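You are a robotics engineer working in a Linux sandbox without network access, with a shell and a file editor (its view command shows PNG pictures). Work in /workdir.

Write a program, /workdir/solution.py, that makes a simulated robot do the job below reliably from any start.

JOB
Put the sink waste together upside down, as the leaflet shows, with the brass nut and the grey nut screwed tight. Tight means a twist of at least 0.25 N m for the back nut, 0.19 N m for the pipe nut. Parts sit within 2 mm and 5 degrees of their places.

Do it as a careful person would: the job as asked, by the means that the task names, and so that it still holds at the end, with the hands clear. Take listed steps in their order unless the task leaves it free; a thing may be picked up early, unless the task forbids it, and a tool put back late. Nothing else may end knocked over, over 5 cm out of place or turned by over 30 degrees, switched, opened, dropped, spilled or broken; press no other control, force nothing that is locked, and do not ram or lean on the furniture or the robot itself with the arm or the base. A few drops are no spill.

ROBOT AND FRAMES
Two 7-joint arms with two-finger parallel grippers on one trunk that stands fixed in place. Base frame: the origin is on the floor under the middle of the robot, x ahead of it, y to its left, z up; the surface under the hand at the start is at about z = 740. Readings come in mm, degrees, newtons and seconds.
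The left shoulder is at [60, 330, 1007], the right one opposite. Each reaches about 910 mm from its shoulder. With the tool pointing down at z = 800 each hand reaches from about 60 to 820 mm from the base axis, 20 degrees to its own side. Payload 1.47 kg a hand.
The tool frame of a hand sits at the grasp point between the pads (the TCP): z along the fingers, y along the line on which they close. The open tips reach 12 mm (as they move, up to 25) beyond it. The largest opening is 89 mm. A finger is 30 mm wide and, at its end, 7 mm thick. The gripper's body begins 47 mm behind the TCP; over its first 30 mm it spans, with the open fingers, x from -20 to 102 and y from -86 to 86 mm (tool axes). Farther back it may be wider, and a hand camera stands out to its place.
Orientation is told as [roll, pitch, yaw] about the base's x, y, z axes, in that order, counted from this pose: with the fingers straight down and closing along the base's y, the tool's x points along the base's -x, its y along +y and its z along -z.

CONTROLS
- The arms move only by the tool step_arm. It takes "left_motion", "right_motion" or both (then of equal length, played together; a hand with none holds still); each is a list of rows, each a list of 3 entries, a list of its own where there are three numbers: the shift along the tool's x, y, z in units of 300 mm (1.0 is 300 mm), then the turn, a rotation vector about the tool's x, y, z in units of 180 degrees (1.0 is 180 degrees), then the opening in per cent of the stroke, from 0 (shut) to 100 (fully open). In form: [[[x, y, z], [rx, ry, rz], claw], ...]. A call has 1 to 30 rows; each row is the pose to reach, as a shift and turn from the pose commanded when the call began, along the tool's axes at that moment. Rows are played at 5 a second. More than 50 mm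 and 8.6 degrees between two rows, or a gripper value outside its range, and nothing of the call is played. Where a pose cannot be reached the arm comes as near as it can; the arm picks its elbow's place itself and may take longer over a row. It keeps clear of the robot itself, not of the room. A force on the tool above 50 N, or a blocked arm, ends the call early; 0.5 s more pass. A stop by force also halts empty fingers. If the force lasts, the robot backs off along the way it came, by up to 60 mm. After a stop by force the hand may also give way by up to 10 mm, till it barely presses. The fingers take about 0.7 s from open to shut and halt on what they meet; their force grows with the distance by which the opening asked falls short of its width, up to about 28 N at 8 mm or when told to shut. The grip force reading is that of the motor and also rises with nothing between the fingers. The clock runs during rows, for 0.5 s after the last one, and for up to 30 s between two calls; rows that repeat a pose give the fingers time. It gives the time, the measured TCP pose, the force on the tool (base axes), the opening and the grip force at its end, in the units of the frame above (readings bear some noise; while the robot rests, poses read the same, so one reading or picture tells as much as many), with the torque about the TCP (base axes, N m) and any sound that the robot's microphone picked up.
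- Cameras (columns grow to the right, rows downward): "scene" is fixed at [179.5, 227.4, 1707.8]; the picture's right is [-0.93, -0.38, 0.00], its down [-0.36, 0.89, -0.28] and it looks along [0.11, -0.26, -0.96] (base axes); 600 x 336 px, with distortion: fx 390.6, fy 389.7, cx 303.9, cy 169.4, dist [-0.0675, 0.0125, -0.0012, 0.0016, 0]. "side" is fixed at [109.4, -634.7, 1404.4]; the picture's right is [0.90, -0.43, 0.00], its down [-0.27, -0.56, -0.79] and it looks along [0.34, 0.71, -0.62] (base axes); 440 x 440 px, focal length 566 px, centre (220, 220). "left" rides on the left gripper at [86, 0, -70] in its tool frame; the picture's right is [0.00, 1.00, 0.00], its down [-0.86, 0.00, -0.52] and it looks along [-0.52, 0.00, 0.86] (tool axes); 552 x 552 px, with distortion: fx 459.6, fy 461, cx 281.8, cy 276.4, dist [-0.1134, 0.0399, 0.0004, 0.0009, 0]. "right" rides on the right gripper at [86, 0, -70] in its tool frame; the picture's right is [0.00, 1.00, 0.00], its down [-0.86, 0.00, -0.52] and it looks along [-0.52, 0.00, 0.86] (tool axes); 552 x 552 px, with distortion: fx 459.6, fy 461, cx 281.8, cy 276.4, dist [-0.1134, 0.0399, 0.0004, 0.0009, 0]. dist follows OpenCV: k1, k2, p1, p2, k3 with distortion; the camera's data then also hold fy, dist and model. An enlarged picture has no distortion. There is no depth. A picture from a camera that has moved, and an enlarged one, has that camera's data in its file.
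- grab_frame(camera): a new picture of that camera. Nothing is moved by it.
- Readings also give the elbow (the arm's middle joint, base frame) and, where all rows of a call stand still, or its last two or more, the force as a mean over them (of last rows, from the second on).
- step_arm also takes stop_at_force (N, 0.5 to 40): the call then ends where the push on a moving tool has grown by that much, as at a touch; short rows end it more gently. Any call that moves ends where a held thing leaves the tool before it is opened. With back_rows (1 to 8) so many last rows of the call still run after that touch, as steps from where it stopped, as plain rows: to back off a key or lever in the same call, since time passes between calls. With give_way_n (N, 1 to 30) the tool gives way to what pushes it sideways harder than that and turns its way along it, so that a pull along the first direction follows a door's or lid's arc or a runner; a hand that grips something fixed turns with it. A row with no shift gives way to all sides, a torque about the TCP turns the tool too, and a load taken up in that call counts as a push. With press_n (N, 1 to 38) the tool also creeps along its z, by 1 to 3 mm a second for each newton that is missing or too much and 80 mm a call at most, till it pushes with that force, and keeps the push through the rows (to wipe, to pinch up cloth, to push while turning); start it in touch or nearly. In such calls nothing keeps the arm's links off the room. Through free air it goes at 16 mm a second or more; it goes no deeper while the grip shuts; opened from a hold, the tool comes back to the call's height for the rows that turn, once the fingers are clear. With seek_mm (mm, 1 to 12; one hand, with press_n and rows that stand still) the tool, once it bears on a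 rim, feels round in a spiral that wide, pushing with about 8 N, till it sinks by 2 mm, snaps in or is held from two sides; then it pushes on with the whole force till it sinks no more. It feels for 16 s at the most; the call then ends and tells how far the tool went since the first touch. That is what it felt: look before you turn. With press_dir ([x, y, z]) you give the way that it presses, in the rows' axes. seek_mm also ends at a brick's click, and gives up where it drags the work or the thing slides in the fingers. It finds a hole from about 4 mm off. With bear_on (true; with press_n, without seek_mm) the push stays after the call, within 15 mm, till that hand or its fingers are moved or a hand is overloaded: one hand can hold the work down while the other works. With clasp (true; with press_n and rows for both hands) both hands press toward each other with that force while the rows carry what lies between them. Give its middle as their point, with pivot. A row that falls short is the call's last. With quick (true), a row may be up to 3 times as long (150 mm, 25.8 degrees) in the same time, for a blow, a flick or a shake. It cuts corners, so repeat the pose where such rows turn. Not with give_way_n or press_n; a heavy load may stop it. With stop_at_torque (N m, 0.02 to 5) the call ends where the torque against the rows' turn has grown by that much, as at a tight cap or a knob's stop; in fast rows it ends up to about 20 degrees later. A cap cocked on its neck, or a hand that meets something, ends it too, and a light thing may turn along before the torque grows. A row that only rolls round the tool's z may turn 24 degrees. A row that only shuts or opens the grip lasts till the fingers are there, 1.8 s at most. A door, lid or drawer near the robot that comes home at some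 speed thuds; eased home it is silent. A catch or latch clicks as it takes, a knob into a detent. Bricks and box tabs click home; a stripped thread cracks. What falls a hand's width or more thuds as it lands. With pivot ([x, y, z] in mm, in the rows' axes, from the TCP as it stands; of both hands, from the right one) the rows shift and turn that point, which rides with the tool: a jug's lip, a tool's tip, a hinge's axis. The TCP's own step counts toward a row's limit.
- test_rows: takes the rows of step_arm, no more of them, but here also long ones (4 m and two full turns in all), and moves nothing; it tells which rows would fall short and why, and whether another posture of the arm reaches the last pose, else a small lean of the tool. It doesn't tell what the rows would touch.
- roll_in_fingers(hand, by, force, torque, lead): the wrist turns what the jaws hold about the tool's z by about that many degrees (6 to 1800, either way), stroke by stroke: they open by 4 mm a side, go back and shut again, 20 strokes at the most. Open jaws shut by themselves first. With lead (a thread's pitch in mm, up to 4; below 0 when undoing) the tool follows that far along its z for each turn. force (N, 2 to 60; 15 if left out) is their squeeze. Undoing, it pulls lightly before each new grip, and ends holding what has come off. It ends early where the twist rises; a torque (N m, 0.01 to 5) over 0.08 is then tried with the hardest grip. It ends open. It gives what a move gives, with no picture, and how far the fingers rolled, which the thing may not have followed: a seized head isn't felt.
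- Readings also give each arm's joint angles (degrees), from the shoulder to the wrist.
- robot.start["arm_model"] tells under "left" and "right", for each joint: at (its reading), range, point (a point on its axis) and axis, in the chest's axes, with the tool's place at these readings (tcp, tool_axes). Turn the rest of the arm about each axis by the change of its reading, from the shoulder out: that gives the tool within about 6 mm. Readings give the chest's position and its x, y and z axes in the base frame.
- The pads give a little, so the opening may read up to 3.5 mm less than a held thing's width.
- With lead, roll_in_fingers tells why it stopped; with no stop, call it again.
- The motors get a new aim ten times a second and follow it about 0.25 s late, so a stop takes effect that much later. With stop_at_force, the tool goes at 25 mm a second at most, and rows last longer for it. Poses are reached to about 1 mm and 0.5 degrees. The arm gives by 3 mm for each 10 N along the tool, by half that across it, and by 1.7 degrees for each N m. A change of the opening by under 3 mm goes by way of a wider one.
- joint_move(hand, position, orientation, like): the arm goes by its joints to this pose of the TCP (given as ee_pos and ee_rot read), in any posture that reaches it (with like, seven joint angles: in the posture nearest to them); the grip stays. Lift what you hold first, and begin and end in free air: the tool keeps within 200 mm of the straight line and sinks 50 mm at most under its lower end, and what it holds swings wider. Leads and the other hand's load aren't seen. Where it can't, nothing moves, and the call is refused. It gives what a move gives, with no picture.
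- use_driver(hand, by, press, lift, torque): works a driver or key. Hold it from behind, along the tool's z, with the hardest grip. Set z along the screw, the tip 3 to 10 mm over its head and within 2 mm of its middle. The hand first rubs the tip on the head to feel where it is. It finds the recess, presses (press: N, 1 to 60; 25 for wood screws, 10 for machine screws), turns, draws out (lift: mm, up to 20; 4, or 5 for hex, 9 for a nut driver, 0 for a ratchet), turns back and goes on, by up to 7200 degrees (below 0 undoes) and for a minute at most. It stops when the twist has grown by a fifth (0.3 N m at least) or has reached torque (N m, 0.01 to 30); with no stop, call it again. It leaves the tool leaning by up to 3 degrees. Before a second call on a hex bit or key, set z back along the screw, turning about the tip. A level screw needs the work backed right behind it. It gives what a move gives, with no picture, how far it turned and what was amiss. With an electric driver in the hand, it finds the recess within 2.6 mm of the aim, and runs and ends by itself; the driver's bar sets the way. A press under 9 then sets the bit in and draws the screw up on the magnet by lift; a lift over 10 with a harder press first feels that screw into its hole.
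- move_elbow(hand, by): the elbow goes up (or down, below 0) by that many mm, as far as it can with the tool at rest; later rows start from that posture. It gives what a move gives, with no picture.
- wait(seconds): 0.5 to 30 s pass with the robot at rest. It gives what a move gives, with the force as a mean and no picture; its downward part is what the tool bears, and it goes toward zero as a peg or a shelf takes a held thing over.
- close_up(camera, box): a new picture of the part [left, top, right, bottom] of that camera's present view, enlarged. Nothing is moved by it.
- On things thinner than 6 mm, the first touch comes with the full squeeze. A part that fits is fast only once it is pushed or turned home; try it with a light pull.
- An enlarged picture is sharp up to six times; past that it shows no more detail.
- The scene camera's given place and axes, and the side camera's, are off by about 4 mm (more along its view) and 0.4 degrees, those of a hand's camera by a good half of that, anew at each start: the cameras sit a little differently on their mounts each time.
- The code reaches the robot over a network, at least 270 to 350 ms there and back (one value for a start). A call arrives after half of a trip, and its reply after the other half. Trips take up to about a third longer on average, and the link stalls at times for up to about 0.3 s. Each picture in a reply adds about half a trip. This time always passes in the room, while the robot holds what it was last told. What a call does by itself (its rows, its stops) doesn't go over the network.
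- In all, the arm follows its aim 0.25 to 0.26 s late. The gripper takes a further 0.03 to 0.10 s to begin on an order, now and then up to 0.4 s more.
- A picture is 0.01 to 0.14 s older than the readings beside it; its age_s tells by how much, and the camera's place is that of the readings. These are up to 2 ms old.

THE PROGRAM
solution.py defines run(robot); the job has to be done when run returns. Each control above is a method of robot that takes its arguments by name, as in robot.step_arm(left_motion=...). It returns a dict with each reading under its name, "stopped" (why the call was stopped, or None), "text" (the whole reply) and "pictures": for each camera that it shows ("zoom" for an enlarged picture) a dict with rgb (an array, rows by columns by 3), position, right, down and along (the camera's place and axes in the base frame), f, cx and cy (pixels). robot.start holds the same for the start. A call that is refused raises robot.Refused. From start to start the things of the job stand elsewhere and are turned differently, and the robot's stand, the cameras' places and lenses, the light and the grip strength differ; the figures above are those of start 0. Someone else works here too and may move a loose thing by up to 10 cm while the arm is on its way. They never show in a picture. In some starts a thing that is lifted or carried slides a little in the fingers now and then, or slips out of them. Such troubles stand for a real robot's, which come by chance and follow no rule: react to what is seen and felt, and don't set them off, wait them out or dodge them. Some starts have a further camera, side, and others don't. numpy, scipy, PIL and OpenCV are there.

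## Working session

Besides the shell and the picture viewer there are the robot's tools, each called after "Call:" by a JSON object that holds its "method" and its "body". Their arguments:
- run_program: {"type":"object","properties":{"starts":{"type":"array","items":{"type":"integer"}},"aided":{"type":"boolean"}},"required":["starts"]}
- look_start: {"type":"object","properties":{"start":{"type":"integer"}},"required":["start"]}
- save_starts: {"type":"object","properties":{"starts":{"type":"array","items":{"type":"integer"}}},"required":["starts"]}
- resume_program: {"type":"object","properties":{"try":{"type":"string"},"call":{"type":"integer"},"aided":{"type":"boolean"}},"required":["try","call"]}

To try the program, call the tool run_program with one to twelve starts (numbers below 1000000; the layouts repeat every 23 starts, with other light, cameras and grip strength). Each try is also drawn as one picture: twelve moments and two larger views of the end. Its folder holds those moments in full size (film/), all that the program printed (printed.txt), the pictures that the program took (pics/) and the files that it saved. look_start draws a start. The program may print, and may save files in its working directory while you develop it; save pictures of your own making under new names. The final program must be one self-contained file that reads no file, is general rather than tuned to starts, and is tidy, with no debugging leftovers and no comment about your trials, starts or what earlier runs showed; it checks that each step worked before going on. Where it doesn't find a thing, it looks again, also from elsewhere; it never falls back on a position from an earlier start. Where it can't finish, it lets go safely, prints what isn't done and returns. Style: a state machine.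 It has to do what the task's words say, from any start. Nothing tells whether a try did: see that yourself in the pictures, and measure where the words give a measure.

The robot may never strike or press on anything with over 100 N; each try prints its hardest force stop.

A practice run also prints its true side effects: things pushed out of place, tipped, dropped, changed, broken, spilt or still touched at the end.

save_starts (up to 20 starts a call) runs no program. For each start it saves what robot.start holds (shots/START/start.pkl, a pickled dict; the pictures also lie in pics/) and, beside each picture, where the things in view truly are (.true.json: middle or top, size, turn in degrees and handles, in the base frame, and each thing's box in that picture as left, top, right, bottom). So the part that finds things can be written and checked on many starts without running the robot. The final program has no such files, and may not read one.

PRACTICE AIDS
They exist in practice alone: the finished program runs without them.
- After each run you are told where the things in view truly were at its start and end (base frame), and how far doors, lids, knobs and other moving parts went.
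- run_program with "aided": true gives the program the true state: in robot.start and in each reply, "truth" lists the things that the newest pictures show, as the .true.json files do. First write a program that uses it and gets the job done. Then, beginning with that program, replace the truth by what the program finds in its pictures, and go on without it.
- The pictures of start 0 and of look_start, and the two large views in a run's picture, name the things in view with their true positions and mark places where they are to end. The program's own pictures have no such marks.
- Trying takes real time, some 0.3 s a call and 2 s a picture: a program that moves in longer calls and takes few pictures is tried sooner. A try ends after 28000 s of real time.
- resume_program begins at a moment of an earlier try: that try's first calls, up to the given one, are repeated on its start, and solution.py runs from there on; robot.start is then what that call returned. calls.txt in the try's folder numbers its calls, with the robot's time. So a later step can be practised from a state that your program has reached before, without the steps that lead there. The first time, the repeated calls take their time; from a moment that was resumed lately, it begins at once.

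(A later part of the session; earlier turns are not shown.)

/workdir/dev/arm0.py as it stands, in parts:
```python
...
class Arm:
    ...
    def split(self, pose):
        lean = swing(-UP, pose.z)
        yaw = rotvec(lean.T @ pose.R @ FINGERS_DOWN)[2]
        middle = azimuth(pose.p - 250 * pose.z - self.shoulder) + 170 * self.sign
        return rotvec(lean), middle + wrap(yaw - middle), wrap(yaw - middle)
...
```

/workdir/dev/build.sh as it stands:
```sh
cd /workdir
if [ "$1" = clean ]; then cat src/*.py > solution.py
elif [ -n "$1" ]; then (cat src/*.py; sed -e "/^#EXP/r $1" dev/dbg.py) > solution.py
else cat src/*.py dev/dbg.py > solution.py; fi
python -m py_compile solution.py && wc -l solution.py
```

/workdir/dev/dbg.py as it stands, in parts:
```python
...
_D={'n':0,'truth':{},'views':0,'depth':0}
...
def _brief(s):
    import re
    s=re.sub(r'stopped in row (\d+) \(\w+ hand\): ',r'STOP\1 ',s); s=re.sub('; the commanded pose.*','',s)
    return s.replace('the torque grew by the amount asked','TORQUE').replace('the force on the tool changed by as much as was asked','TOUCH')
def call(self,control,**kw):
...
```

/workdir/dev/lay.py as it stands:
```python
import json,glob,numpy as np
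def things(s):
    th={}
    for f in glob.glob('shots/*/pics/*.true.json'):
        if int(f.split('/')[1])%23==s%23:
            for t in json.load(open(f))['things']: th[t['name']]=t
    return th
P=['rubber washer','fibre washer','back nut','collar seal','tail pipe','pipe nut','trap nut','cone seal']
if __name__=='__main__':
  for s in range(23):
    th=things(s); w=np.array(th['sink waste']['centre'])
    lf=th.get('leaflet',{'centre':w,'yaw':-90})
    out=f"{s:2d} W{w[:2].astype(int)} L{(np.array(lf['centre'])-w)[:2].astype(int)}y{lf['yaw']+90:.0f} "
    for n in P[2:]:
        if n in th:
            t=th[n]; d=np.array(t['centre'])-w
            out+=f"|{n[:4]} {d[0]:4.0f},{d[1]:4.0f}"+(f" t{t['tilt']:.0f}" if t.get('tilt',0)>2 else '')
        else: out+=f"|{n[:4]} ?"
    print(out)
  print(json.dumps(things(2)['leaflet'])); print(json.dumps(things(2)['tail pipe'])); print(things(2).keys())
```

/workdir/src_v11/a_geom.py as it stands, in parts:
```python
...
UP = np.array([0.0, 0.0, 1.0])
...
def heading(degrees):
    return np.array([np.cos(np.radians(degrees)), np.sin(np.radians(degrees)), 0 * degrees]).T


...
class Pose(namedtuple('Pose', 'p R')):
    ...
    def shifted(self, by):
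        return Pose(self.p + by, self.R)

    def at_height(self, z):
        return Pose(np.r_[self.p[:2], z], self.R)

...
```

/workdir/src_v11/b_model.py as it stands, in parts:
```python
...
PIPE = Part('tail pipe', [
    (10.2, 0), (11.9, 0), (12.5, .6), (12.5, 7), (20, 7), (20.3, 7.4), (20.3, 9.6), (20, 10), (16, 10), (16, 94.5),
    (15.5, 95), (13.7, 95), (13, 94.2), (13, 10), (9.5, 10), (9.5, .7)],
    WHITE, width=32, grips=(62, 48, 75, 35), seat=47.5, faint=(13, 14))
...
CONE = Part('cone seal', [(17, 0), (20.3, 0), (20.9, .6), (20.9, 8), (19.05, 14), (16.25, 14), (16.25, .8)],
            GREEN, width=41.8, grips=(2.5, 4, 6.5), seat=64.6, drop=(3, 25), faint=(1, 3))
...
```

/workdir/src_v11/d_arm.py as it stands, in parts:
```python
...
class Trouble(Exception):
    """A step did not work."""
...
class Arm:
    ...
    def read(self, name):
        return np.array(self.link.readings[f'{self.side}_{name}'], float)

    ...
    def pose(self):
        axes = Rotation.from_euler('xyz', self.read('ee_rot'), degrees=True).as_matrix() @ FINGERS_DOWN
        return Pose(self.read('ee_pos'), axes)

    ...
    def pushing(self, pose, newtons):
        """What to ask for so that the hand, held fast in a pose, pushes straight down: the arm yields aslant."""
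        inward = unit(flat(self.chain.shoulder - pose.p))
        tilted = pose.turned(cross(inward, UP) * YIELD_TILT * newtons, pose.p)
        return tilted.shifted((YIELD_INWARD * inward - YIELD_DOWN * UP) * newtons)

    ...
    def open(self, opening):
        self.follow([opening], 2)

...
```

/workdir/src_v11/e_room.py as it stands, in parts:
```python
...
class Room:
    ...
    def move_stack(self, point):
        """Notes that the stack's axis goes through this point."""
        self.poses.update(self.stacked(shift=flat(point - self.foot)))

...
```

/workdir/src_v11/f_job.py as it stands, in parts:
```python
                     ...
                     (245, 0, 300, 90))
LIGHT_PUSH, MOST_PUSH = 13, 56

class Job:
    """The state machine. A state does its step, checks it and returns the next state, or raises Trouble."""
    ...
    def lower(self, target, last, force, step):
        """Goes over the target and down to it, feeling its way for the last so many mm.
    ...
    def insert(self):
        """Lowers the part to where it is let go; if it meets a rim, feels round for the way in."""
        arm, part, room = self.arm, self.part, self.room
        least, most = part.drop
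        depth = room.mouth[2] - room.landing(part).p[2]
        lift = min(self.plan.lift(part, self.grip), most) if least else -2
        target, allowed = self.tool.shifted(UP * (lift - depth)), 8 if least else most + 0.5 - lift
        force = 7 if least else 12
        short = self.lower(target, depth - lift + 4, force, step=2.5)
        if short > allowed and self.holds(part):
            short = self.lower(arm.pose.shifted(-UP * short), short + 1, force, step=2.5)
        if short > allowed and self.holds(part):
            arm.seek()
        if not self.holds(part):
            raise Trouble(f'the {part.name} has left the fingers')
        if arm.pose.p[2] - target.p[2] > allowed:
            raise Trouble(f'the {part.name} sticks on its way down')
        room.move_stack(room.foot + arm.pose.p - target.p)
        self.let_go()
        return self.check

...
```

Call:
{"method": "run_program", "body": {"starts": [202,200,199,191,171,164], "aided": true}}

```text
start 202: the program ran to its end; ended at 1130 s after 506 calls; force stops 0; side effects: none; picture: runs/047_start202/film.png
truly, at the start (base frame, mm): rubber washer middle [580.0, 125.0, 758.0], turned -90.0 degrees; fibre washer middle [485.0, 125.0, 758.0], turned -90.0 degrees; collar seal middle [396.0, 38.0, 747.0], turned 103.0 degrees; tail pipe middle [614.0, -220.0, 795.0], turned 0.0 degrees; trap nut middle [626.0, -86.0, 758.0], turned -144.0 degrees; cone seal middle [419.0, -157.0, 752.0], turned -165.0 degrees; back nut middle [575.0, 37.0, 755.0], turned -90.0 degrees; pipe nut middle [514.0, -239.0, 761.0], turned 107.0 degrees; teal cloth middle [533.0, 284.0, 758.0]; sink waste middle [530.0, -60.0, 771.0], turned -90.0 degrees; parts board middle [530.0,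 -60.0, 748.0], turned -90.0 degrees; orange towel middle [774.0, 296.0, 760.0]; leaflet middle [827.0, -101.0, 873.0], turned -88.0 degrees; linen tray middle [630.0, -440.0, 763.0], turned -90.0 degrees
truly, at the end (base frame, mm): rubber washer middle [523.0, -61.0, 753.0], turned 106.0 degrees; fibre washer middle [523.0, -60.0, 758.0], turned 78.0 degrees; collar seal middle [522.0, -61.0, 794.0], turned -25.0 degrees; tail pipe middle [522.0, -60.0, 843.0], turned -100.0 degrees; trap nut middle [522.0, -60.0, 819.0], turned -114.0 degrees; cone seal middle [522.0, -60.0, 820.0], turned -139.0 degrees; back nut middle [522.0, -61.0, 767.0], turned 116.0 degrees; pipe nut middle [522.0, -61.0, 796.0], turned 27.0 degrees; divider middle [540.0, -600.0, 774.0], turned 0.0 degrees; divider middle [540.0, -645.0, 774.0], turned 0.0 degrees; divider middle [540.0, -690.0, 774.0], turned 0.0 degrees; slotted block middle [540.0, -645.0, 749.0], turned 0.0 degrees
                                                                                                                                                                                                                                                                                                                                                                                                                                                                                                                                                                                                                                                                                                                                                                                                                                                                                                                                                                                                                                                                                                                                                                                                                                                                                                                                                                                                                                                                       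                                                                                                                                                                                                                                                                                                                                                                                                                                                                                                                                                                                                                                                                                                                                                                                                                                                                                                                                                                                                                                                                                               
END t 1129.8 stack 9 tight 2

start 200: the program ran to its end; ended at 1140 s after 510 calls; force stops 0; side effects: none; picture: runs/047_start200/film.png
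truly, at the start (base frame, mm): rubber washer middle [480.0, 175.0, 758.0], turned -90.0 degrees; fibre washer middle [385.0, 175.0, 758.0], turned -90.0 degrees; collar seal middle [543.0, -109.0, 752.0], turned -134.0 degrees; tail pipe middle [338.0, -220.0, 795.0], turned 149.0 degrees; trap nut middle [509.0, -204.0, 758.0], turned 83.0 degrees; cone seal middle [295.0, -45.0, 747.0], turned 9.0 degrees; back nut middle [475.0, 87.0, 755.0], turned -90.0 degrees; pipe nut middle [337.0, -123.0, 761.0], turned 28.0 degrees; sink waste middle [430.0, -10.0, 771.0], turned -90.0 degrees; parts board middle [430.0, -10.0, 748.0], turned -90.0 degrees; teal cloth middle [433.0, 334.0, 758.0]; leaflet middle [726.0, -37.0, 873.0], turned -97.0 degrees; linen tray middle [530.0, -390.0, 763.0], turned -90.0 degrees; orange towel middle [674.0, 346.0, 760.0]
truly, at the end (base frame, mm): rubber washer middle [428.0, -7.0, 753.0], turned 164.0 degrees; fibre washer middle [428.0, -7.0, 758.0], turned 118.0 degrees; collar seal middle [428.0, -6.0, 794.0], turned -163.0 degrees; tail pipe middle [427.0, -6.0, 843.0], turned 120.0 degrees; trap nut middle [427.0, -5.0, 819.0], turned 85.0 degrees; cone seal middle [427.0, -6.0, 820.0], turned 84.0 degrees; back nut middle [428.0, -6.0, 767.0], turned 161.0 degrees; pipe nut middle [428.0, -6.0, 796.0], turned -16.0 degrees; divider middle [440.0, -550.0, 774.0], turned 0.0 degrees; divider middle [440.0, -595.0, 774.0], turned 0.0 degrees; divider middle [440.0, -640.0, 774.0], turned 0.0 degrees; slotted block middle [440.0, -595.0, 749.0], turned 0.0 degrees; teal cloth middle [433.0, 334.0, 758.0]; linen tray middle [530.0, -390.0, 763.0], turned -90.0 degrees
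                                                                                                                                                                                                                                                                                                                                                                                                                                                                                                                                                                                                                                                                                                                                                                                                                                                                                                                                                                                                                                                                                                                                                                                                                                                                                                                                                                                                                                                                                                                                                                                                                                                                                                                                                                                                                                                                                                                                                                                                                                                                                                                                                                                                                                                                                                                                                                                                                                                                                                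                                                                      
END t 1140.2 stack 9 tight 2

start 199: the program ran to its end; ended at 1225 s after 547 calls; force stops 1, the hardest at 50 N; side effects: none; picture: runs/047_start199/film.png
truly, at the start (base frame, mm): rubber washer middle [430.0, 175.0, 758.0], turned -90.0 degrees; fibre washer middle [335.0, 175.0, 758.0], turned -90.0 degrees; collar seal middle [230.0, 217.0, 747.0], turned -97.0 degrees; tail pipe middle [478.0, -79.0, 795.0], turned 74.0 degrees; trap nut middle [459.0, -166.0, 758.0], turned -169.0 degrees; cone seal middle [268.0, -73.0, 752.0], turned 1.0 degrees; back nut middle [264.0, 53.0, 753.0], turned -174.0 degrees; pipe nut middle [237.0, -232.0, 753.0], turned -8.0 degrees; leaflet middle [636.0, -29.0, 873.0], turned -90.0 degrees; sink waste middle [380.0, -10.0, 771.0], turned -90.0 degrees; teal cloth middle [383.0, 334.0, 758.0]; parts board middle [380.0, -10.0, 748.0], turned -90.0 degrees; orange towel middle [624.0, 346.0, 760.0]; linen tray middle [480.0, -390.0, 763.0], turned -90.0 degrees
truly, at the end (base frame, mm): rubber washer middle [376.0, -13.0, 753.0], turned 55.0 degrees; fibre washer middle [376.0, -13.0, 758.0], turned 24.0 degrees; collar seal middle [375.0, -13.0, 794.0], turned -111.0 degrees; tail pipe middle [375.0, -13.0, 843.0], turned 63.0 degrees; trap nut middle [375.0, -13.0, 819.0], turned -123.0 degrees; cone seal middle [375.0, -13.0, 820.0], turned 23.0 degrees; back nut middle [375.0, -13.0, 767.0], turned 40.0 degrees; pipe nut middle [375.0, -13.0, 796.0], turned -66.0 degrees; divider middle [390.0, -550.0, 774.0], turned 0.0 degrees; divider middle [390.0, -595.0, 774.0], turned 0.0 degrees; divider middle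 [390.0, -640.0, 774.0], turned 0.0 degrees; slotted block middle [390.0, -595.0, 749.0], turned 0.0 degrees; teal cloth middle [383.0, 334.0, 758.0]; linen tray middle [480.0, -390.0, 763.0], turned -90.0 degrees
                                                                                                                                                                                                                                                                                                                                                                                                                                                                                                                                                                                                                                                                                                                                                                                                                                                                                                                                                                                                                                                                                                                                                                                                                                                                                                                                                                                                                                                                                                                                                                                                                                                                                                                                                                                                                                                                                                                                                                                                                                                                                                                                                                                                                                                                          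                                                                                                                                                                                                                                                                                            
END t 1224.5 stack 9 tight 2

start 191: the program ran to its end; ended at 1119 s after 507 calls; force stops 0; side effects: none; picture: runs/047_start191/film.png
truly, at the start (base frame, mm): rubber washer middle [480.0, 225.0, 758.0], turned -90.0 degrees; fibre washer middle [385.0, 225.0, 758.0], turned -90.0 degrees; collar seal middle [344.0, 125.0, 755.0], turned 178.0 degrees; tail pipe middle [268.0, -50.0, 758.0], turned 95.0 degrees; trap nut middle [522.0, -163.0, 758.0], turned 131.0 degrees; cone seal middle [433.0, -79.0, 755.0], turned -74.0 degrees; back nut middle [535.0, 93.0, 755.0], turned 177.0 degrees; pipe nut middle [308.0, -122.0, 757.0], turned -177.0 degrees; sink waste middle [430.0, 40.0, 771.0], turned -90.0 degrees; parts board middle [430.0, 40.0, 748.0], turned -90.0 degrees; leaflet middle [696.0, 17.0, 873.0], turned -93.0 degrees; teal cloth middle [433.0, 384.0, 758.0]; linen tray middle [530.0, -340.0, 763.0], turned -90.0 degrees; orange towel middle [674.0, 396.0, 760.0]
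truly, at the end (base frame, mm): rubber washer middle [423.0, 49.0, 753.0], turned -140.0 degrees; fibre washer middle [422.0, 48.0, 758.0], turned 175.0 degrees; collar seal middle [423.0, 49.0, 794.0], turned 119.0 degrees; tail pipe middle [422.0, 49.0, 843.0], turned 94.0 degrees; trap nut middle [422.0, 49.0, 819.0], turned -139.0 degrees; cone seal middle [422.0, 48.0, 820.0], turned -70.0 degrees; back nut middle [423.0, 49.0, 767.0], turned 106.0 degrees; pipe nut middle [423.0, 49.0, 796.0], turned -175.0 degrees; divider middle [440.0, -500.0, 774.0], turned 0.0 degrees; divider middle [440.0, -545.0, 774.0], turned 0.0 degrees; divider middle [440.0, -590.0, 774.0], turned 0.0 degrees; slotted block middle [440.0, -545.0, 749.0], turned 0.0 degrees; teal cloth middle [433.0, 384.0, 758.0]; linen tray middle [530.0, -340.0, 763.0], turned -90.0 degrees
                                                                                                                                                                                                                                                                                                                                                                                                                                                                                                                                                                                                                                                                                                                                                                                                                                                                                                                                                                                                                                                                                                                                                                                                                                                                                                                                                                                                                                                                                                                                                                                  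                                                                                                                                                                                                                                                                                                                                                                                                                                                                                                                                                                                                                                                                                                                                                                                                                                                                                                                                                                                    
END t 1118.6 stack 9 tight 2

start 171: the program ran to its end; ended at 1169 s after 520 calls; force stops 0; side effects: none; picture: runs/047_start171/film.png
truly, at the start (base frame, mm): rubber washer middle [480.0, 175.0, 758.0], turned -90.0 degrees; fibre washer middle [385.0, 175.0, 758.0], turned -90.0 degrees; collar seal middle [535.0, 54.0, 754.0], turned 39.0 degrees; tail pipe middle [276.0, -164.0, 758.0], turned -87.0 degrees; trap nut middle [425.0, -203.0, 758.0], turned 81.0 degrees; cone seal middle [322.0, 13.0, 753.0], turned -40.0 degrees; back nut middle [509.0, -115.0, 755.0], turned 69.0 degrees; pipe nut middle [508.0, -233.0, 761.0], turned -174.0 degrees; sink waste middle [430.0, -10.0, 771.0], turned -90.0 degrees; parts board middle [430.0, -10.0, 748.0], turned -90.0 degrees; leaflet middle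 [698.0, -32.0, 873.0], turned -92.0 degrees; teal cloth middle [433.0, 334.0, 758.0]; linen tray middle [530.0, -390.0, 763.0], turned -90.0 degrees; orange towel middle [674.0, 346.0, 760.0]
truly, at the end (base frame, mm): rubber washer middle [431.0, 1.0, 753.0], turned -137.0 degrees; fibre washer middle [429.0, 2.0, 758.0], turned 177.0 degrees; collar seal middle [430.0, 1.0, 794.0], turned -2.0 degrees; tail pipe middle [430.0, 0.0, 843.0], turned -139.0 degrees; trap nut middle [430.0, 1.0, 819.0], turned 63.0 degrees; cone seal middle [430.0, 0.0, 820.0], turned 45.0 degrees; back nut middle [430.0, 1.0, 767.0], turned 46.0 degrees; pipe nut middle [430.0, 1.0, 796.0], turned 107.0 degrees; divider middle [440.0, -550.0, 774.0], turned 0.0 degrees; divider middle [440.0, -595.0, 774.0], turned 0.0 degrees; divider middle [440.0, -640.0, 774.0], turned 0.0 degrees; slotted block middle [440.0, -595.0, 749.0], turned 0.0 degrees; teal cloth middle [433.0, 334.0, 758.0]; linen tray middle [530.0, -390.0, 763.0], turned -90.0 degrees
                                                                                                                                                                                                                                                                                                                                                                                                                                                                                                                                                                                                                                                                                                                                                                                                                                                                                                                                                                                                                                                                                                                                                                                                                                                                                                                                                                                             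                                                                                                                                                                                                                                                                                                                                                                                                                                                                                                                                                                                                                                                                                                                                                                                                                                                                                                                                                                                                                                                                                                                                                                         
END t 1169.0 stack 9 tight 2

start 164: the program ran to its end; ended at 1277 s after 560 calls; force stops 0; side effects: none; picture: runs/047_start164/film.png
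truly, at the start (base frame, mm): rubber washer middle [630.0, 75.0, 758.0], turned -90.0 degrees; fibre washer middle [535.0, 75.0, 758.0], turned -90.0 degrees; collar seal middle [473.0, -38.0, 753.0], turned -99.0 degrees; tail pipe middle [491.0, -299.0, 795.0], turned -62.0 degrees; trap nut middle [670.0, -111.0, 758.0], turned 9.0 degrees; cone seal middle [695.0, -302.0, 752.0], turned -81.0 degrees; back nut middle [625.0, -13.0, 755.0], turned -90.0 degrees; pipe nut middle [467.0, -141.0, 758.0], turned 103.0 degrees; teal cloth middle [583.0, 234.0, 758.0]; sink waste middle [580.0, -110.0, 771.0], turned -90.0 degrees; parts board middle [580.0, -110.0, 748.0], turned -90.0 degrees
truly, at the end (base frame, mm): rubber washer middle [568.0, -114.0, 753.0], turned 51.0 degrees; fibre washer middle [567.0, -114.0, 758.0], turned 156.0 degrees; collar seal middle [567.0, -116.0, 794.0], turned 119.0 degrees; tail pipe middle [567.0, -116.0, 843.0], turned -129.0 degrees; trap nut middle [566.0, -115.0, 819.0], turned -48.0 degrees; cone seal middle [567.0, -115.0, 820.0], turned -87.0 degrees; back nut middle [567.0, -115.0, 767.0], turned 150.0 degrees; pipe nut middle [567.0, -115.0, 796.0], turned 95.0 degrees; divider middle [590.0, -650.0, 774.0], turned 0.0 degrees
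                                                                                                                                                                                                                                                                                                                                                                                                                                                                                                                                                                                                                                                                                                                                                                                                                                                                                                                                                                                                                                                                                                                                                                                                                                                                                                                                                                                                                                                                                                                                                                                                                                                                                                                                                                                                                                                                                                                                                                                                                                                                                                                                                                                                                                                                                                                                                                                                                                                                                                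                                                                      
END t 1276.7 stack 9 tight 2
```

```bash
cd /workdir && python - <<'EOF'
import re,glob,collections
import numpy as np
R=collections.defaultdict(list)
for f in sorted(glob.glob('runs/047*/printed.txt')):
    for l in open(f):
        m=re.match(r'\s+TRIAL (.*) \| (\S+) (\S+) \[(.*)\]',l)
        if m: R[m[1],float(m[2])].append((float(m[3]),*map(float,m[4].split()),f[14:17]))
        if 'Setback' in l: print(f[5:17],l.strip()[:100])
for k in sorted(R):
    v=R[k]; ok=[x[1:3] for x in v if x[0]<2.5]; bad=[x for x in v if x[0]>=2.5]
    print(k,len(ok),'/',len(v),'ok mean',np.mean(ok,0).round(1) if ok else '','bad',bad)
EOF
python dev/s8.py x 047
```

```text
047_start191 Setback: the fingers did not close on the cone seal
('collar seal', 0.0) 7 / 12 ok mean [-0.   0.1] bad [(4.4, 0.1, -0.2, '191'), (5.1, 0.3, -0.3, '199'), (5.8, 1.6, 0.3, '200'), (4.3, 0.7, 0.0, '200'), (6.0, 2.1, -0.2, '202')]
('collar seal', 0.6) 10 / 12 ok mean [-0.6 -0. ] bad [(4.5, 0.7, -0.2, '191'), (5.0, 0.9, -1.1, '199')]
('collar seal', 1.2) 8 / 12 ok mean [-0.7 -0.1] bad [(6.3, -0.9, -1.5, '164'), (6.0, -1.4, 0.5, '199'), (6.0, -1.7, 0.1, '200'), (6.2, -2.7, -0.9, '202')]
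('collar seal', 1.8) 7 / 12 ok mean [-1.5 -0. ] bad [(6.2, -2.2, 0.2, '164'), (6.6, -2.2, 0.2, '171'), (6.1, -1.1, -0.9, '199'), (6.3, -1.9, 0.3, '199'), (6.3, -1.9, 1.0, '200')]
('cone seal', 0.0) 20 / 24 ok mean [-0.2  0. ] bad [(9.3, 2.2, -0.6, '164'), (9.7, 0.9, 0.1, '191'), (10.0, 0.9, 0.1, '200'), (8.5, 1.5, 0.7, '202')]
('cone seal', 0.6) 23 / 24 ok mean [-0.6 -0.2] bad [(9.8, 0.6, 0.6, '171')]
('cone seal', 1.2) 21 / 24 ok mean [-1.2  0.4] bad [(2.8, -2.7, -0.8, '164'), (11.1, -2.7, 0.3, '200'), (10.8, -2.1, 0.4, '202')]
('cone seal', 1.8) 17 / 24 ok mean [-1.4 -0.1] bad [(10.9, -1.4, 0.2, '171'), (9.8, -1.3, -0.0, '191'), (10.3, -1.9, 0.7, '199'), (10.8, -2.8, 0.6, '199'), (11.1, -2.5, 0.0, '199'), (11.1, -2.2, 0.9, '200'), (10.7, -1.4, 1.5, '202')]
('tail pipe', 0.0) 9 / 12 ok mean [-0.4  0.2] bad [(5.2, -0.0, -0.8, '164'), (4.8, 0.6, 1.1, '199'), (6.6, 0.3, -0.9, '202')]
('tail pipe', 0.6) 10 / 12 ok mean [-0.6  0.3] bad [(5.5, 1.5, 1.0, '199'), (6.6, -1.3, -0.6, '202')]
('tail pipe', 1.2) 9 / 12 ok mean [-1.3  0.4] bad [(6.4, -1.2, -1.2, '164'), (5.5, 0.5, -1.4, '164'), (6.1, -1.4, 1.1, '200')]
('tail pipe', 1.8) 6 / 12 ok mean [-1.7 -0.3] bad [(6.3, -2.8, 0.1, '164'), (4.6, -2.2, 0.7, '171'), (6.8, -2.3, 0.1, '171'), (6.7, -1.4, -1.8, '199'), (6.7, -2.0, 0.4, '200'), (6.0, -2.8, -0.8, '202')]
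('trap nut', 0.0) 11 / 12 ok mean [-0.5 -0.1] bad [(10.6, 1.9, -0.1, '199')]
('trap nut', 0.6) 12 / 12 ok mean [-0.6  0.6] bad []
('trap nut', 1.2) 10 / 12 ok mean [-1.2  0.2] bad [(10.6, -1.5, 0.8, '164'), (10.9, -1.4, -0.7, '171')]
('trap nut', 1.8) 9 / 12 ok mean [-1.7  0.1] bad [(11.5, -2.2, 0.2, '171'), (11.1, -3.7, -0.2, '199'), (10.6, -1.5, 0.6, '199')]
rubber washer {'try1': 6}
fibre washer {'try1': 6}
back nut {'try1': 6}
collar seal {'try1': 5, 'seek': 2}
tail pipe {'seek': 3, 'try1': 3}
pipe nut {'try2': 5, 'seek': 1}
trap nut {'try3': 1, 'try2': 5}
cone seal {'try1': 5, 'try2': 1}
```

```bash
cd /workdir && python - <<'EOF'
import re,glob
pat=re.compile(r'\s+(\w) (?:step_|joint)(\d+) t([\d.]+) (\[.*?\]) (\[.*?\]) F (\[.*?\]) T (\[.*?\]) g (\S+) (\S+) q (\[.*?\]) (STOP\d+)?')
for f in sorted(glob.glob('runs/0[234]*/printed.txt')):
    L=open(f).read().split('\n')
    for i,l in enumerate(L):
        m=re.match(r'STATE insert (pipe nut|trap nut|cone seal) t',l)
        if not m: continue
        steps=[]
        for k in L[i+1:]:
            if not k.startswith('  '): end=k; break
            if pat.match(k): steps.append((pat.match(k),k))
        if any('eek_mm' in s[1] for s in steps):
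            z0=eval(steps[0][0][4])[2]-4
            d=[z0-eval(s[0][4])[2] for s in steps[1:]]
            if m[1]=='cone seal' and d[0]<4: continue
            print(f[5:17],m[1],' '.join(('%s%.0f'%('S' if 'eek_mm' in s[1] else 'L' if '_force' in s[1] else '.',x))+('!' if s[0][11] else '') for s,x in zip(steps[1:],d)),'|',end[:50])
EOF
```

```text
026_start71/ trap nut L-1 S76 .76 | STATE check trap nut t936.2 cpu102
026_start73/ pipe nut L22 S81 .81 | STATE check pipe nut t974.2 cpu130
034_start112 pipe nut L21! .20 L21! S21 .21 | Setback: the pipe nut sticks on its way down
036_start144 trap nut L1! .-0 L0! S80 .80 .80 | STATE check trap nut t990.4 cpu180
036_start145 pipe nut L22! .22 L22! S23 .23 | Setback: the pipe nut sticks on its way down
037_start157 cone seal L53! .53 L53! S58 .57 .56 | STATE check cone seal t697.0 cpu44
037_start162 trap nut L1! .-0 L2! S80 .80 .80 | STATE check trap nut t682.3 cpu37
039_start163 pipe nut L21! .20 L21! S21 .21 | Setback: the pipe nut sticks on its way down
039_start168 trap nut L1! .0 L1! S78! .78 .78 | STATE check trap nut t835.9 cpu61
047_start199 pipe nut L23! .22 L25! S80 .79 .79 | STATE check pipe nut t686.9 cpu57
```

```bash
cd /workdir && cat > /tmp/e3.py <<'EOF'
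import sys; sys.path.insert(0,'dev'); from ed import *
sub(F,'''        """Lowers the part to where it is let go; if it meets a rim, feels round for the way in."""
''','''        """Lowers the part to where it is let go; if it meets a rim, feels round for the way in.

        A ring that is pressed on the pipe's end would wedge there. So it is aligned anew if it meets
        that end, and never pulled back once it is past it.
        """
''')
sub(F,'''        target, allowed = self.tool.shifted(UP * (lift - depth)), 8 if least else most + 0.5 - lift
        force = 7 if least else 12
        short = self.lower(target, depth - lift + 4, force, step=2.5)
''','''        target = arm.pushing(self.tool, RIM_PUSH).at_height(self.tool.p[2] + lift - depth)
        allowed, force = (8, 7) if least else (most + 0.5 - lift, 12)
        short = self.lower(target, depth - lift + 4, force, step=2.5)
        if room.anchor is PIPE and short > depth - lift - part.height:
            raise Trouble(f'the {part.name} has met the end of the pipe')
''')
sub(F,'''        if arm.pose.p[2] - target.p[2] > allowed:
            raise Trouble(f'the {part.name} sticks on its way down')
        room.move_stack(room.foot + arm.pose.p - target.p)
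''','''        if room.anchor is not PIPE and arm.pose.p[2] - target.p[2] > allowed:
            raise Trouble(f'the {part.name} sticks on its way down')
        room.move_stack(room.foot + arm.pose.p - self.tool.p)
''')
sub(F,"LIGHT_PUSH, MOST_PUSH = 13, 56","RIM_PUSH, LIGHT_PUSH, MOST_PUSH = 2, 13, 56")
EOF
python /tmp/e3.py; cat > dev/exp_miss.py <<'EOF'
_insert=Job.insert; _N={}; _R=np.random.default_rng(5)
def _ins(self):
    part,arm=self.part,self.arm
    n=_N[part]=_N.get(part,-1)+1
    T=_D['truth']; print('    TRUE',[(k,T[k]['centre'],T[k].get('tilt')) for k in ('tail pipe','collar seal',part.name) if k in T])
    if self.room.anchor is PIPE and n<(7 if part is CONE else 3):
        off=heading(_R.uniform(0,360)+self.tool.p[0]*100)*_R.uniform(1.3,2.4); print('    MISS',part.name,off)
        self.tool=self.tool.shifted(off)
    return _insert(self)
Job.insert=_ins
CAP=2200
EOF
sh dev/build.sh clean; python dev/lint.py | tail -1; export OMP_NUM_THREADS=1; python dev/mock.py 0:2 | tail; sh dev/build.sh dev/exp_miss.py
```

```text
1900 solution.py
long lines []
== 0 L0 ok t644 cpu28 approaches 8 setdowns 0  
== 1 L1 ok t630 cpu24 approaches 9 setdowns 0  
1980 solution.py
```

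Call:
{"method": "run_program", "body": {"starts": [202,200,199,191,162,146], "aided": true}}

```text
start 202: the program ran to its end; ended at 1020 s after 425 calls; force stops 1, the hardest at 50 N; side effects: none; picture: runs/048_start202/film.png
truly, at the start (base frame, mm): rubber washer middle [580.0, 125.0, 758.0], turned -90.0 degrees; fibre washer middle [485.0, 125.0, 758.0], turned -90.0 degrees; collar seal middle [396.0, 38.0, 747.0], turned 103.0 degrees; tail pipe middle [614.0, -220.0, 795.0], turned 0.0 degrees; trap nut middle [626.0, -86.0, 758.0], turned -144.0 degrees; cone seal middle [419.0, -157.0, 752.0], turned -165.0 degrees; back nut middle [575.0, 37.0, 755.0], turned -90.0 degrees; pipe nut middle [514.0, -239.0, 761.0], turned 107.0 degrees; teal cloth middle [533.0, 284.0, 758.0]; sink waste middle [530.0, -60.0, 771.0], turned -90.0 degrees; parts board middle [530.0, -60.0, 748.0], turned -90.0 degrees; orange towel middle [774.0, 296.0, 760.0]; leaflet middle [827.0, -101.0, 873.0], turned -88.0 degrees; linen tray middle [630.0, -440.0, 763.0], turned -90.0 degrees
truly, at the end (base frame, mm): rubber washer middle [524.0, -57.0, 753.0], turned 161.0 degrees; fibre washer middle [524.0, -57.0, 758.0], turned 127.0 degrees; collar seal middle [523.0, -57.0, 794.0], turned 18.0 degrees; tail pipe middle [523.0, -57.0, 843.0], turned -50.0 degrees; trap nut middle [522.0, -57.0, 819.0], turned -124.0 degrees; cone seal middle [522.0, -57.0, 820.0], turned -139.0 degrees; back nut middle [523.0, -57.0, 767.0], turned 154.0 degrees; pipe nut middle [523.0, -57.0, 796.0], turned 88.0 degrees; divider middle [540.0, -600.0, 774.0], turned 0.0 degrees; divider middle [540.0, -645.0, 774.0], turned 0.0 degrees; divider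 middle [540.0, -690.0, 774.0], turned 0.0 degrees; slotted block middle [540.0, -645.0, 749.0], turned 0.0 degrees
                                                                                                                                                                                                                                                                                                                                                                                                                                                                                                                                                                                                                                                                                                                                                                                                                                                                                                                                                                                                                                                                                                                                                                                                                                                                                                                                                                                                                                                                                                                                                                                                                                                                                                                                                                                                                                                                                                                                                                                                                                                                                                                                                                                                                                                                                                                                                                            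                                                                                                                                                                                          
END t 1019.7 stack 9 tight 2

start 200: the program ran to its end; ended at 872 s after 356 calls; force stops 1, the hardest at 50 N; side effects: none; picture: runs/048_start200/film.png
truly, at the start (base frame, mm): rubber washer middle [480.0, 175.0, 758.0], turned -90.0 degrees; fibre washer middle [385.0, 175.0, 758.0], turned -90.0 degrees; collar seal middle [543.0, -109.0, 752.0], turned -134.0 degrees; tail pipe middle [338.0, -220.0, 795.0], turned 149.0 degrees; trap nut middle [509.0, -204.0, 758.0], turned 83.0 degrees; cone seal middle [295.0, -45.0, 747.0], turned 9.0 degrees; back nut middle [475.0, 87.0, 755.0], turned -90.0 degrees; pipe nut middle [337.0, -123.0, 761.0], turned 28.0 degrees; sink waste middle [430.0, -10.0, 771.0], turned -90.0 degrees; parts board middle [430.0, -10.0, 748.0], turned -90.0 degrees; teal cloth middle [433.0, 334.0, 758.0]; leaflet middle [726.0, -37.0, 873.0], turned -97.0 degrees; linen tray middle [530.0, -390.0, 763.0], turned -90.0 degrees; orange towel middle [674.0, 346.0, 760.0]
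truly, at the end (base frame, mm): rubber washer middle [435.0, -5.0, 753.0], turned 140.0 degrees; fibre washer middle [434.0, -5.0, 758.0], turned 95.0 degrees; collar seal middle [434.0, -5.0, 794.0], turned -121.0 degrees; tail pipe middle [434.0, -5.0, 843.0], turned 104.0 degrees; trap nut middle [435.0, -5.0, 819.0], turned 54.0 degrees; cone seal middle [434.0, -5.0, 820.0], turned 37.0 degrees; back nut middle [434.0, -5.0, 767.0], turned 121.0 degrees; pipe nut middle [434.0, -5.0, 796.0], turned 39.0 degrees; divider middle [440.0, -550.0, 774.0], turned 0.0 degrees; divider middle [440.0, -595.0, 774.0], turned 0.0 degrees; divider middle [440.0, -640.0, 774.0], turned 0.0 degrees; slotted block middle [440.0, -595.0, 749.0], turned 0.0 degrees; teal cloth middle [433.0, 334.0, 758.0]; linen tray middle [530.0, -390.0, 763.0], turned -90.0 degrees
                                                                                                                                                                                                                                                                                                                                                                                                                                                                                                                                                                                                                                                                                                                                                                                                                                                                                                                                                                                                                                                                                                                                                                                                                                                                                                                                                                                                                                                                                                                                                                                       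                                                                                                                                                                                                                                                                                                                                                                                                                                                                                                                                                                                                                                                                                                                                                                                                                                                                                                                                                                                
END t 871.7 stack 9 tight 2

start 199: the program ran to its end; ended at 908 s after 367 calls; force stops 0; side effects: none; picture: runs/048_start199/film.png
truly, at the start (base frame, mm): rubber washer middle [430.0, 175.0, 758.0], turned -90.0 degrees; fibre washer middle [335.0, 175.0, 758.0], turned -90.0 degrees; collar seal middle [230.0, 217.0, 747.0], turned -97.0 degrees; tail pipe middle [478.0, -79.0, 795.0], turned 74.0 degrees; trap nut middle [459.0, -166.0, 758.0], turned -169.0 degrees; cone seal middle [268.0, -73.0, 752.0], turned 1.0 degrees; back nut middle [264.0, 53.0, 753.0], turned -174.0 degrees; pipe nut middle [237.0, -232.0, 753.0], turned -8.0 degrees; leaflet middle [636.0, -29.0, 873.0], turned -90.0 degrees; sink waste middle [380.0, -10.0, 771.0], turned -90.0 degrees; teal cloth middle [383.0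, 334.0, 758.0]; parts board middle [380.0, -10.0, 748.0], turned -90.0 degrees; orange towel middle [624.0, 346.0, 760.0]; linen tray middle [480.0, -390.0, 763.0], turned -90.0 degrees
truly, at the end (base frame, mm): rubber washer middle [384.0, 2.0, 753.0], turned -118.0 degrees; fibre washer middle [384.0, 2.0, 758.0], turned -150.0 degrees; collar seal middle [384.0, 3.0, 794.0], turned -156.0 degrees; tail pipe middle [384.0, 3.0, 843.0], turned 46.0 degrees; trap nut middle [384.0, 4.0, 819.0], turned -95.0 degrees; cone seal middle [384.0, 3.0, 820.0], turned 78.0 degrees; back nut middle [384.0, 3.0, 767.0], turned -135.0 degrees; pipe nut middle [384.0, 3.0, 796.0], turned -79.0 degrees; divider middle [390.0, -550.0, 774.0], turned 0.0 degrees; divider middle [390.0, -595.0, 774.0], turned 0.0 degrees; divider middle [390.0, -640.0, 774.0], turned 0.0 degrees; slotted block middle [390.0, -595.0, 749.0], turned 0.0 degrees; teal cloth middle [383.0, 334.0, 758.0]; linen tray middle [480.0, -390.0, 763.0], turned -90.0 degrees
                                                                                                                                                                                                                                                                                                                                                                                                                                                                                                                                                                                                                                                                                                                                                                                                                                                                                                                                                                                                                                                                                                                                                                                                                                                                                                                                                                                               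                                                                                                                                                                                                                                                                                                                                                                                                                                                                                                                                                                                                                                                                                                                                                                                                                                                                                                                                                                                                                                                                                                                                                                        
END t 907.7 stack 9 tight 2

start 191: the program ran to its end; ended at 764 s after 316 calls; force stops 0; side effects: none; picture: runs/048_start191/film.png
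truly, at the start (base frame, mm): rubber washer middle [480.0, 225.0, 758.0], turned -90.0 degrees; fibre washer middle [385.0, 225.0, 758.0], turned -90.0 degrees; collar seal middle [344.0, 125.0, 755.0], turned 178.0 degrees; tail pipe middle [268.0, -50.0, 758.0], turned 95.0 degrees; trap nut middle [522.0, -163.0, 758.0], turned 131.0 degrees; cone seal middle [433.0, -79.0, 755.0], turned -74.0 degrees; back nut middle [535.0, 93.0, 755.0], turned 177.0 degrees; pipe nut middle [308.0, -122.0, 757.0], turned -177.0 degrees; sink waste middle [430.0, 40.0, 771.0], turned -90.0 degrees; parts board middle [430.0, 40.0, 748.0], turned -90.0 degrees; leaflet middle [696.0, 17.0, 873.0], turned -93.0 degrees; teal cloth middle [433.0, 384.0, 758.0]; linen tray middle [530.0, -340.0, 763.0], turned -90.0 degrees; orange towel middle [674.0, 396.0, 760.0]
truly, at the end (base frame, mm): rubber washer middle [432.0, 43.0, 753.0], turned -142.0 degrees; fibre washer middle [432.0, 43.0, 758.0], turned 173.0 degrees; collar seal middle [434.0, 44.0, 794.0], turned 162.0 degrees; tail pipe middle [434.0, 44.0, 843.0], turned 95.0 degrees; trap nut middle [434.0, 43.0, 819.0], turned -169.0 degrees; cone seal middle [434.0, 43.0, 820.0], turned -15.0 degrees; back nut middle [434.0, 43.0, 767.0], turned 118.0 degrees; pipe nut middle [434.0, 43.0, 796.0], turned 168.0 degrees; divider middle [440.0, -500.0, 774.0], turned 0.0 degrees; divider middle [440.0, -545.0, 774.0], turned 0.0 degrees; divider middle [440.0, -590.0, 774.0], turned 0.0 degrees; slotted block middle [440.0, -545.0, 749.0], turned 0.0 degrees; teal cloth middle [433.0, 384.0, 758.0]; linen tray middle [530.0, -340.0, 763.0], turned -90.0 degrees
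                                                                                                                                                                                                                                                                                                                                                                                                                                                                                                                                                                                                                                                                                                                                                                                                                                                                                                                                                                                                                                                                                                                                                                                                                                                                                                                                                                                                                                                                                                                                                                                                                                                                                                                                                                                                                                                                                                                                                                                                                                                                                                                                                                                                                                                                                                                                                                                                                                                                                                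                                                                       
END t 763.9 stack 9 tight 2

start 162: the program ran to its end; ended at 933 s after 380 calls; force stops 0; side effects: none; picture: runs/048_start162/film.png
truly, at the start (base frame, mm): rubber washer middle [580.0, 125.0, 758.0], turned -90.0 degrees; fibre washer middle [485.0, 125.0, 758.0], turned -90.0 degrees; collar seal middle [399.0, 141.0, 747.0], turned -53.0 degrees; tail pipe middle [389.0, -280.0, 787.0], turned -146.0 degrees; trap nut middle [549.0, -162.0, 758.0], turned -23.0 degrees; cone seal middle [418.0, -124.0, 752.0], turned -74.0 degrees; back nut middle [575.0, 37.0, 755.0], turned -90.0 degrees; pipe nut middle [398.0, -22.0, 753.0], turned -171.0 degrees; sink waste middle [530.0, -60.0, 771.0], turned -90.0 degrees; parts board middle [530.0, -60.0, 748.0], turned -90.0 degrees; teal cloth middle [533.0, 284.0, 758.0]
truly, at the end (base frame, mm): rubber washer middle [525.0, -61.0, 753.0], turned 69.0 degrees; fibre washer middle [525.0, -62.0, 758.0], turned 37.0 degrees; collar seal middle [523.0, -61.0, 794.0], turned -164.0 degrees; tail pipe middle [523.0, -61.0, 843.0], turned -131.0 degrees; trap nut middle [522.0, -62.0, 819.0], turned -10.0 degrees; cone seal middle [523.0, -61.0, 820.0], turned 120.0 degrees; back nut middle [524.0, -62.0, 767.0], turned 78.0 degrees; pipe nut middle [524.0, -62.0, 796.0], turned 73.0 degrees; divider middle [540.0, -600.0, 774.0], turned 0.0 degrees; divider middle [540.0, -645.0, 774.0], turned 0.0 degrees; divider middle [540.0, -690.0, 774.0], turned 0.0 degrees; slotted block middle [540.0, -645.0, 749.0], turned 0.0 degrees
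                                                                                                                                                                                                                                                                                                                                                                                                                                                                                                                                                                                                                                                                                                                                                                                                                                                                                                                                                                                                                                                                                                                                                                                                                                                                                                                                                                                                                                                                                                                                                                                                                                                                                                                                                                                                                                                                                                                                                                                                                                                                                                                                                                                                                                                                                                                                                                                                                                                                                                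                                                                       
END t 933.1 stack 9 tight 2

start 146: the program ran to its end; ended at 892 s after 357 calls; force stops 0; side effects: none; picture: runs/048_start146/film.png
truly, at the start (base frame, mm): rubber washer middle [580.0, 125.0, 758.0], turned -90.0 degrees; fibre washer middle [485.0, 125.0, 758.0], turned -90.0 degrees; collar seal middle [410.0, -95.0, 748.0], turned 102.0 degrees; tail pipe middle [392.0, -256.0, 787.0], turned 144.0 degrees; trap nut middle [615.0, -163.0, 758.0], turned 151.0 degrees; cone seal middle [405.0, -182.0, 747.0], turned 146.0 degrees; back nut middle [624.0, -47.0, 755.0], turned 72.0 degrees; pipe nut middle [396.0, 21.0, 753.0], turned -51.0 degrees; sink waste middle [530.0, -60.0, 771.0], turned -90.0 degrees; teal cloth middle [533.0, 284.0, 758.0]; parts board middle [530.0, -60.0, 748.0], turned -90.0 degrees
truly, at the end (base frame, mm): rubber washer middle [526.0, -60.0, 753.0], turned 153.0 degrees; fibre washer middle [525.0, -61.0, 758.0], turned 168.0 degrees; collar seal middle [526.0, -61.0, 794.0], turned -4.0 degrees; tail pipe middle [525.0, -61.0, 843.0], turned 41.0 degrees; trap nut middle [526.0, -62.0, 819.0], turned 134.0 degrees; cone seal middle [525.0, -61.0, 820.0], turned -160.0 degrees; back nut middle [526.0, -61.0, 767.0], turned -82.0 degrees; pipe nut middle [526.0, -61.0, 796.0], turned -171.0 degrees; divider middle [540.0, -600.0, 774.0], turned 0.0 degrees; divider middle [540.0, -645.0, 774.0], turned 0.0 degrees; divider middle [540.0, -690.0, 774.0], turned 0.0 degrees; slotted block middle [540.0, -645.0, 749.0], turned 0.0 degrees
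                                                                                                                                                                                                                                                                                                                                                                                                                                                                                                                                                                                                                                                                                                                                                                                                                                                                                                                                                                                                                                                                                                                                                                                                                                                                                                                                                                                                                                                                                                                                                                                                                                                                                                                                                                                                                                                                                                                                                                                                                                                                                                                                                                                                                                                                                                                                                                                                                                                                                                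                                                                       
END t 891.9 stack 9 tight 2
```

```bash
cd /workdir && for f in runs/048*/printed.txt; do echo $f; grep Setback $f | cut -c1-110 | uniq -c; grep "TRUE.*\(pipe nut\|trap nut\|cone seal\)" $f | sed "s/.*'tail pipe', \[\([^]]*\)\], \([^)]*\)).*/\1 \2/; s/\.0//g; s/,//g" | tr '\n' '|'; echo; done; python dev/s8.py x 048; grep -h -B3 "limit at 50" runs/048*/printed.txt | grep "STATE\|limit" | cut -c1-140
```

```text
runs/048_start146/printed.txt
      1 Setback: the pipe nut has met the end of the pipe
      3 Setback: the stack is not where it was
      1 Setback: the trap nut has met the end of the pipe
      1 Setback: the cone seal has met the end of the pipe
529 -61 843 0|530 -61 843 0|526 -61 843 0|526 -61 843 0|526 -61 843 0|526 -61 843 0|
runs/048_start162/printed.txt
      1 Setback: the tail pipe sticks on its way down
      1 Setback: the pipe nut has met the end of the pipe
      3 Setback: the cone seal has met the end of the pipe
529 -62 843 0|529 -62 843 0|526 -61 843 0|526 -61 843 0|526 -61 843 0|526 -61 843 0|526 -61 843 0|
runs/048_start191/printed.txt
      1 Setback: the cone seal has met the end of the pipe
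431 41 843 0|434 43 843 0|434 43 843 0|434 43 843 0|
runs/048_start199/printed.txt
      1 Setback: the pipe nut has met the end of the pipe
      1 Setback: the trap nut has met the end of the pipe
      1 Setback: the cone seal has met the end of the pipe
385 -4 843 0|385 -4 843 0|385 2 843 0|385 2 843 0|384 3 843 0|384 3 843 0|
runs/048_start200/printed.txt
      1 Setback: the tail pipe sticks on its way down
      1 Setback: the pipe nut has met the end of the pipe
      2 Setback: the cone seal has met the end of the pipe
434 -5 843 0|434 -5 843 0|433 -3 843 0|433 -4 843 0|433 -4 843 0|433 -4 843 0|
runs/048_start202/printed.txt
      1 Setback: the pipe nut has met the end of the pipe
      7 Setback: the cone seal has met the end of the pipe
528 -59 843 0|527 -59 844 1|525 -58 843 0|525 -58 843 0|525 -58 843 0|525 -58 843 0|525 -58 843 0|525 -58 843 0|523 -57 843 0|523 -57 843 0|523 -57 843 0|
rubber washer {'try1': 6}
fibre washer {'try1': 6}
back nut {'try1': 6}
collar seal {'try1': 5, 'seek': 1}
tail pipe {'try1': 4, 'fail': 2, 'seek': 2}
pipe nut {'fail': 5, 'try2': 6}
trap nut {'fail': 2, 'try2': 6}
cone seal {'fail': 15, 'try1': 6}
STATE tighten back nut t337.0 cpu45
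      l step_11 t343.6 [429.4, -7.2, 783.8] [0.0, 0.1, -134.4] F [0.3, -0.3, -1.1] T [0.02, 0.03, 0.02] g 60.7 27.4 q [37, 22, 5, 121, -3, 3
      r step_11 t337.9 [529.2, -59.2, 783.6] [0.0, 0.0, -64.5] F [-2.1, -0.6, 0.2] T [0.02, -0.09, 0.03] g 61.8 24.7 q [34, 28, -4, 111, 3, 
```

```bash
cd /workdir && grep -n -B7 "not where it was" runs/048_start146/printed.txt | grep -v "step_\|joint" | cut -c1-130 | awk '/SEE/{k=$3$4$5; if(k==p){n++; if(n>1) next} else n=0; p=k} {print}'; for s in 162 200; do grep -B9 "tail pipe sticks" runs/048_start$s/printed.txt | sed 's/ q \[[^]]*\]//; s/the force on the tool/F/' | cut -c1-260; grep -B12 "tail pipe sticks" runs/048_start$s/printed.txt | grep SEE; done
```

```text
401-    SEE v61 tail pipe 0.30 [526.5 -61.2 843.2] tilt 0.0 err [ 0.5 -0.2  0.2] tilt 0
402-    SEE v61 tail pipe 0.00 None None 
408:Setback: the stack is not where it was
--
424-    SEE v64 tail pipe 0.13 [525.3 -55.8 843.2] tilt 0.0 err [-0.7  5.2  0.2] tilt 0
425-    SEE v64 tail pipe 0.00 None None 
431:Setback: the stack is not where it was
--
446-    SEE v67 tail pipe 0.32 [526.4 -61.  843.2] tilt 0.0 err [0.4 0.  0.2] tilt 0
447-    SEE v67 tail pipe 0.00 None None 
453:Setback: the stack is not where it was
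    SEE v53 collar seal 0.69 [528.4 -59.2 794.6] tilt 0.0 err [ 0.4 -0.2  0.6] tilt 0
    TRUE [('tail pipe', [534.0, -72.0, 865.0], 0), ('collar seal', [528.0, -59.0, 794.0], 0), ('tail pipe', [534.0, -72.0, 865.0], 0)]
STATE insert tail pipe t427.2 cpu51
      r step_4 t429.5 [525.3, -53.7, 892.5] [-0.2, -15.2, -60.0] F [-0.2, 0.4, 0.4] T [0.02, -0.01, 0.0] g 31.9 23.5   
      r step_8 t431.9 [525.9, -54.6, 887.8] [-0.5, -15.5, -60.1] F [-0.9, -0.1, 0.2] T [-0.05, 0.05, -0.01] g 31.9 23.6 STOP7 TOUCH  _force=12.00
      r step_3 t433.3 [525.9, -54.6, 888.9] [0.0, -15.4, -59.7] F [0.6, -0.2, 0.6] T [0.0, 0.02, 0.0] g 31.9 23.9   
      r step_6 t435.4 [525.7, -54.9, 887.9] [-0.8, -15.7, -60.1] F [1.0, -0.7, -0.2] T [-0.05, 0.04, -0.01] g 31.9 23.7 STOP6 TOUCH  _force=12.00
      r step_1 t452.8 [526.3, -53.7, 885.3] [-0.9, -15.6, -59.5] F [-0.51, -0.02, 7.64] T [-0.23, 0.34, -0.02] g 31.6 23.3  ['the right tool went since the first touch: [0.5, 0.9, -2.6]'] ress_n=10.00 eek_mm=3.00
      r step_2 t454.1 [526.6, -53.7, 885.3] [-0.9, -15.6, -60.1] F [0.8, 0.5, 0.7] T [0.0, 0.0, -0.02] g 31.6 23.2   
Setback: the tail pipe sticks on its way down
    SEE v53 tail pipe 0.78 [533.7 -71.5 865.3] tilt 0.4 err [-0.3  0.5  0.3] tilt 0
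    SEE v53 tail pipe 0.69 [533.6 -71.4 865.4] tilt 0.1 err [-0.4  0.6  0.4] tilt 0
    SEE v53 collar seal 0.69 [528.4 -59.2 794.6] tilt 0.0 err [ 0.4 -0.2  0.6] tilt 0
    SEE v51 collar seal 0.70 [430.1  -7.2 794.3] tilt 0.0 err [0.1 0.8 0.3] tilt 0
    TRUE [('tail pipe', [437.0, 6.0, 866.0], 0), ('collar seal', [430.0, -8.0, 794.0], 0), ('tail pipe', [437.0, 6.0, 866.0], 0)]
STATE insert tail pipe t417.7 cpu51
      l step_5 t420.4 [429.3, -10.3, 892.8] [-0.2, 0.1, 59.9] F [0.0, -0.7, -0.3] T [0.02, 0.03, 0.02] g 32.2 24.7   
      l step_7 t422.6 [429.0, -9.1, 888.5] [-0.1, -0.7, 59.5] F [-0.2, -0.6, 0.3] T [0.02, 0.02, 0.01] g 32.2 25.3 STOP7 TOUCH  _force=12.00
      l step_3 t424.1 [428.7, -10.4, 889.0] [-0.2, -0.7, 59.4] F [-0.5, 0.3, -0.3] T [0.0, -0.01, 0.02] g 32.2 24.8   
      l step_6 t426.1 [430.5, -8.1, 888.3] [-0.2, -0.7, 59.5] F [1.0, -0.3, 0.6] T [-0.01, 0.02, 0.01] g 32.2 25.2 STOP6 TOUCH  _force=12.00
      l step_1 t443.6 [432.0, -10.4, 885.9] [-0.4, -0.9, 58.8] F [-0.96, -0.16, 7.66] T [0.05, -0.08, -0.02] g 32.2 24.9  ['the left tool went since the first touch: [1.4, -1.8, -2.4]'] ress_n=10.00 eek_mm=3.00
      l step_2 t444.8 [431.7, -10.6, 885.8] [-0.3, -0.8, 59.3] F [1.3, 0.5, 3.0] T [0.0, -0.16, -0.03] g 32.2 24.4   
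Setback: the tail pipe sticks on its way down
    SEE v51 tail pipe 0.72 [436.8   6.8 865.4] tilt 0.4 err [-0.2  0.8 -0.6] tilt 0
    SEE v51 tail pipe 0.65 [437.1   7.1 865.3] tilt 0.0 err [ 0.1  1.1 -0.7] tilt 0
    SEE v51 collar seal 0.70 [430.1  -7.2 794.3] tilt 0.0 err [0.1 0.8 0.3] tilt 0
```

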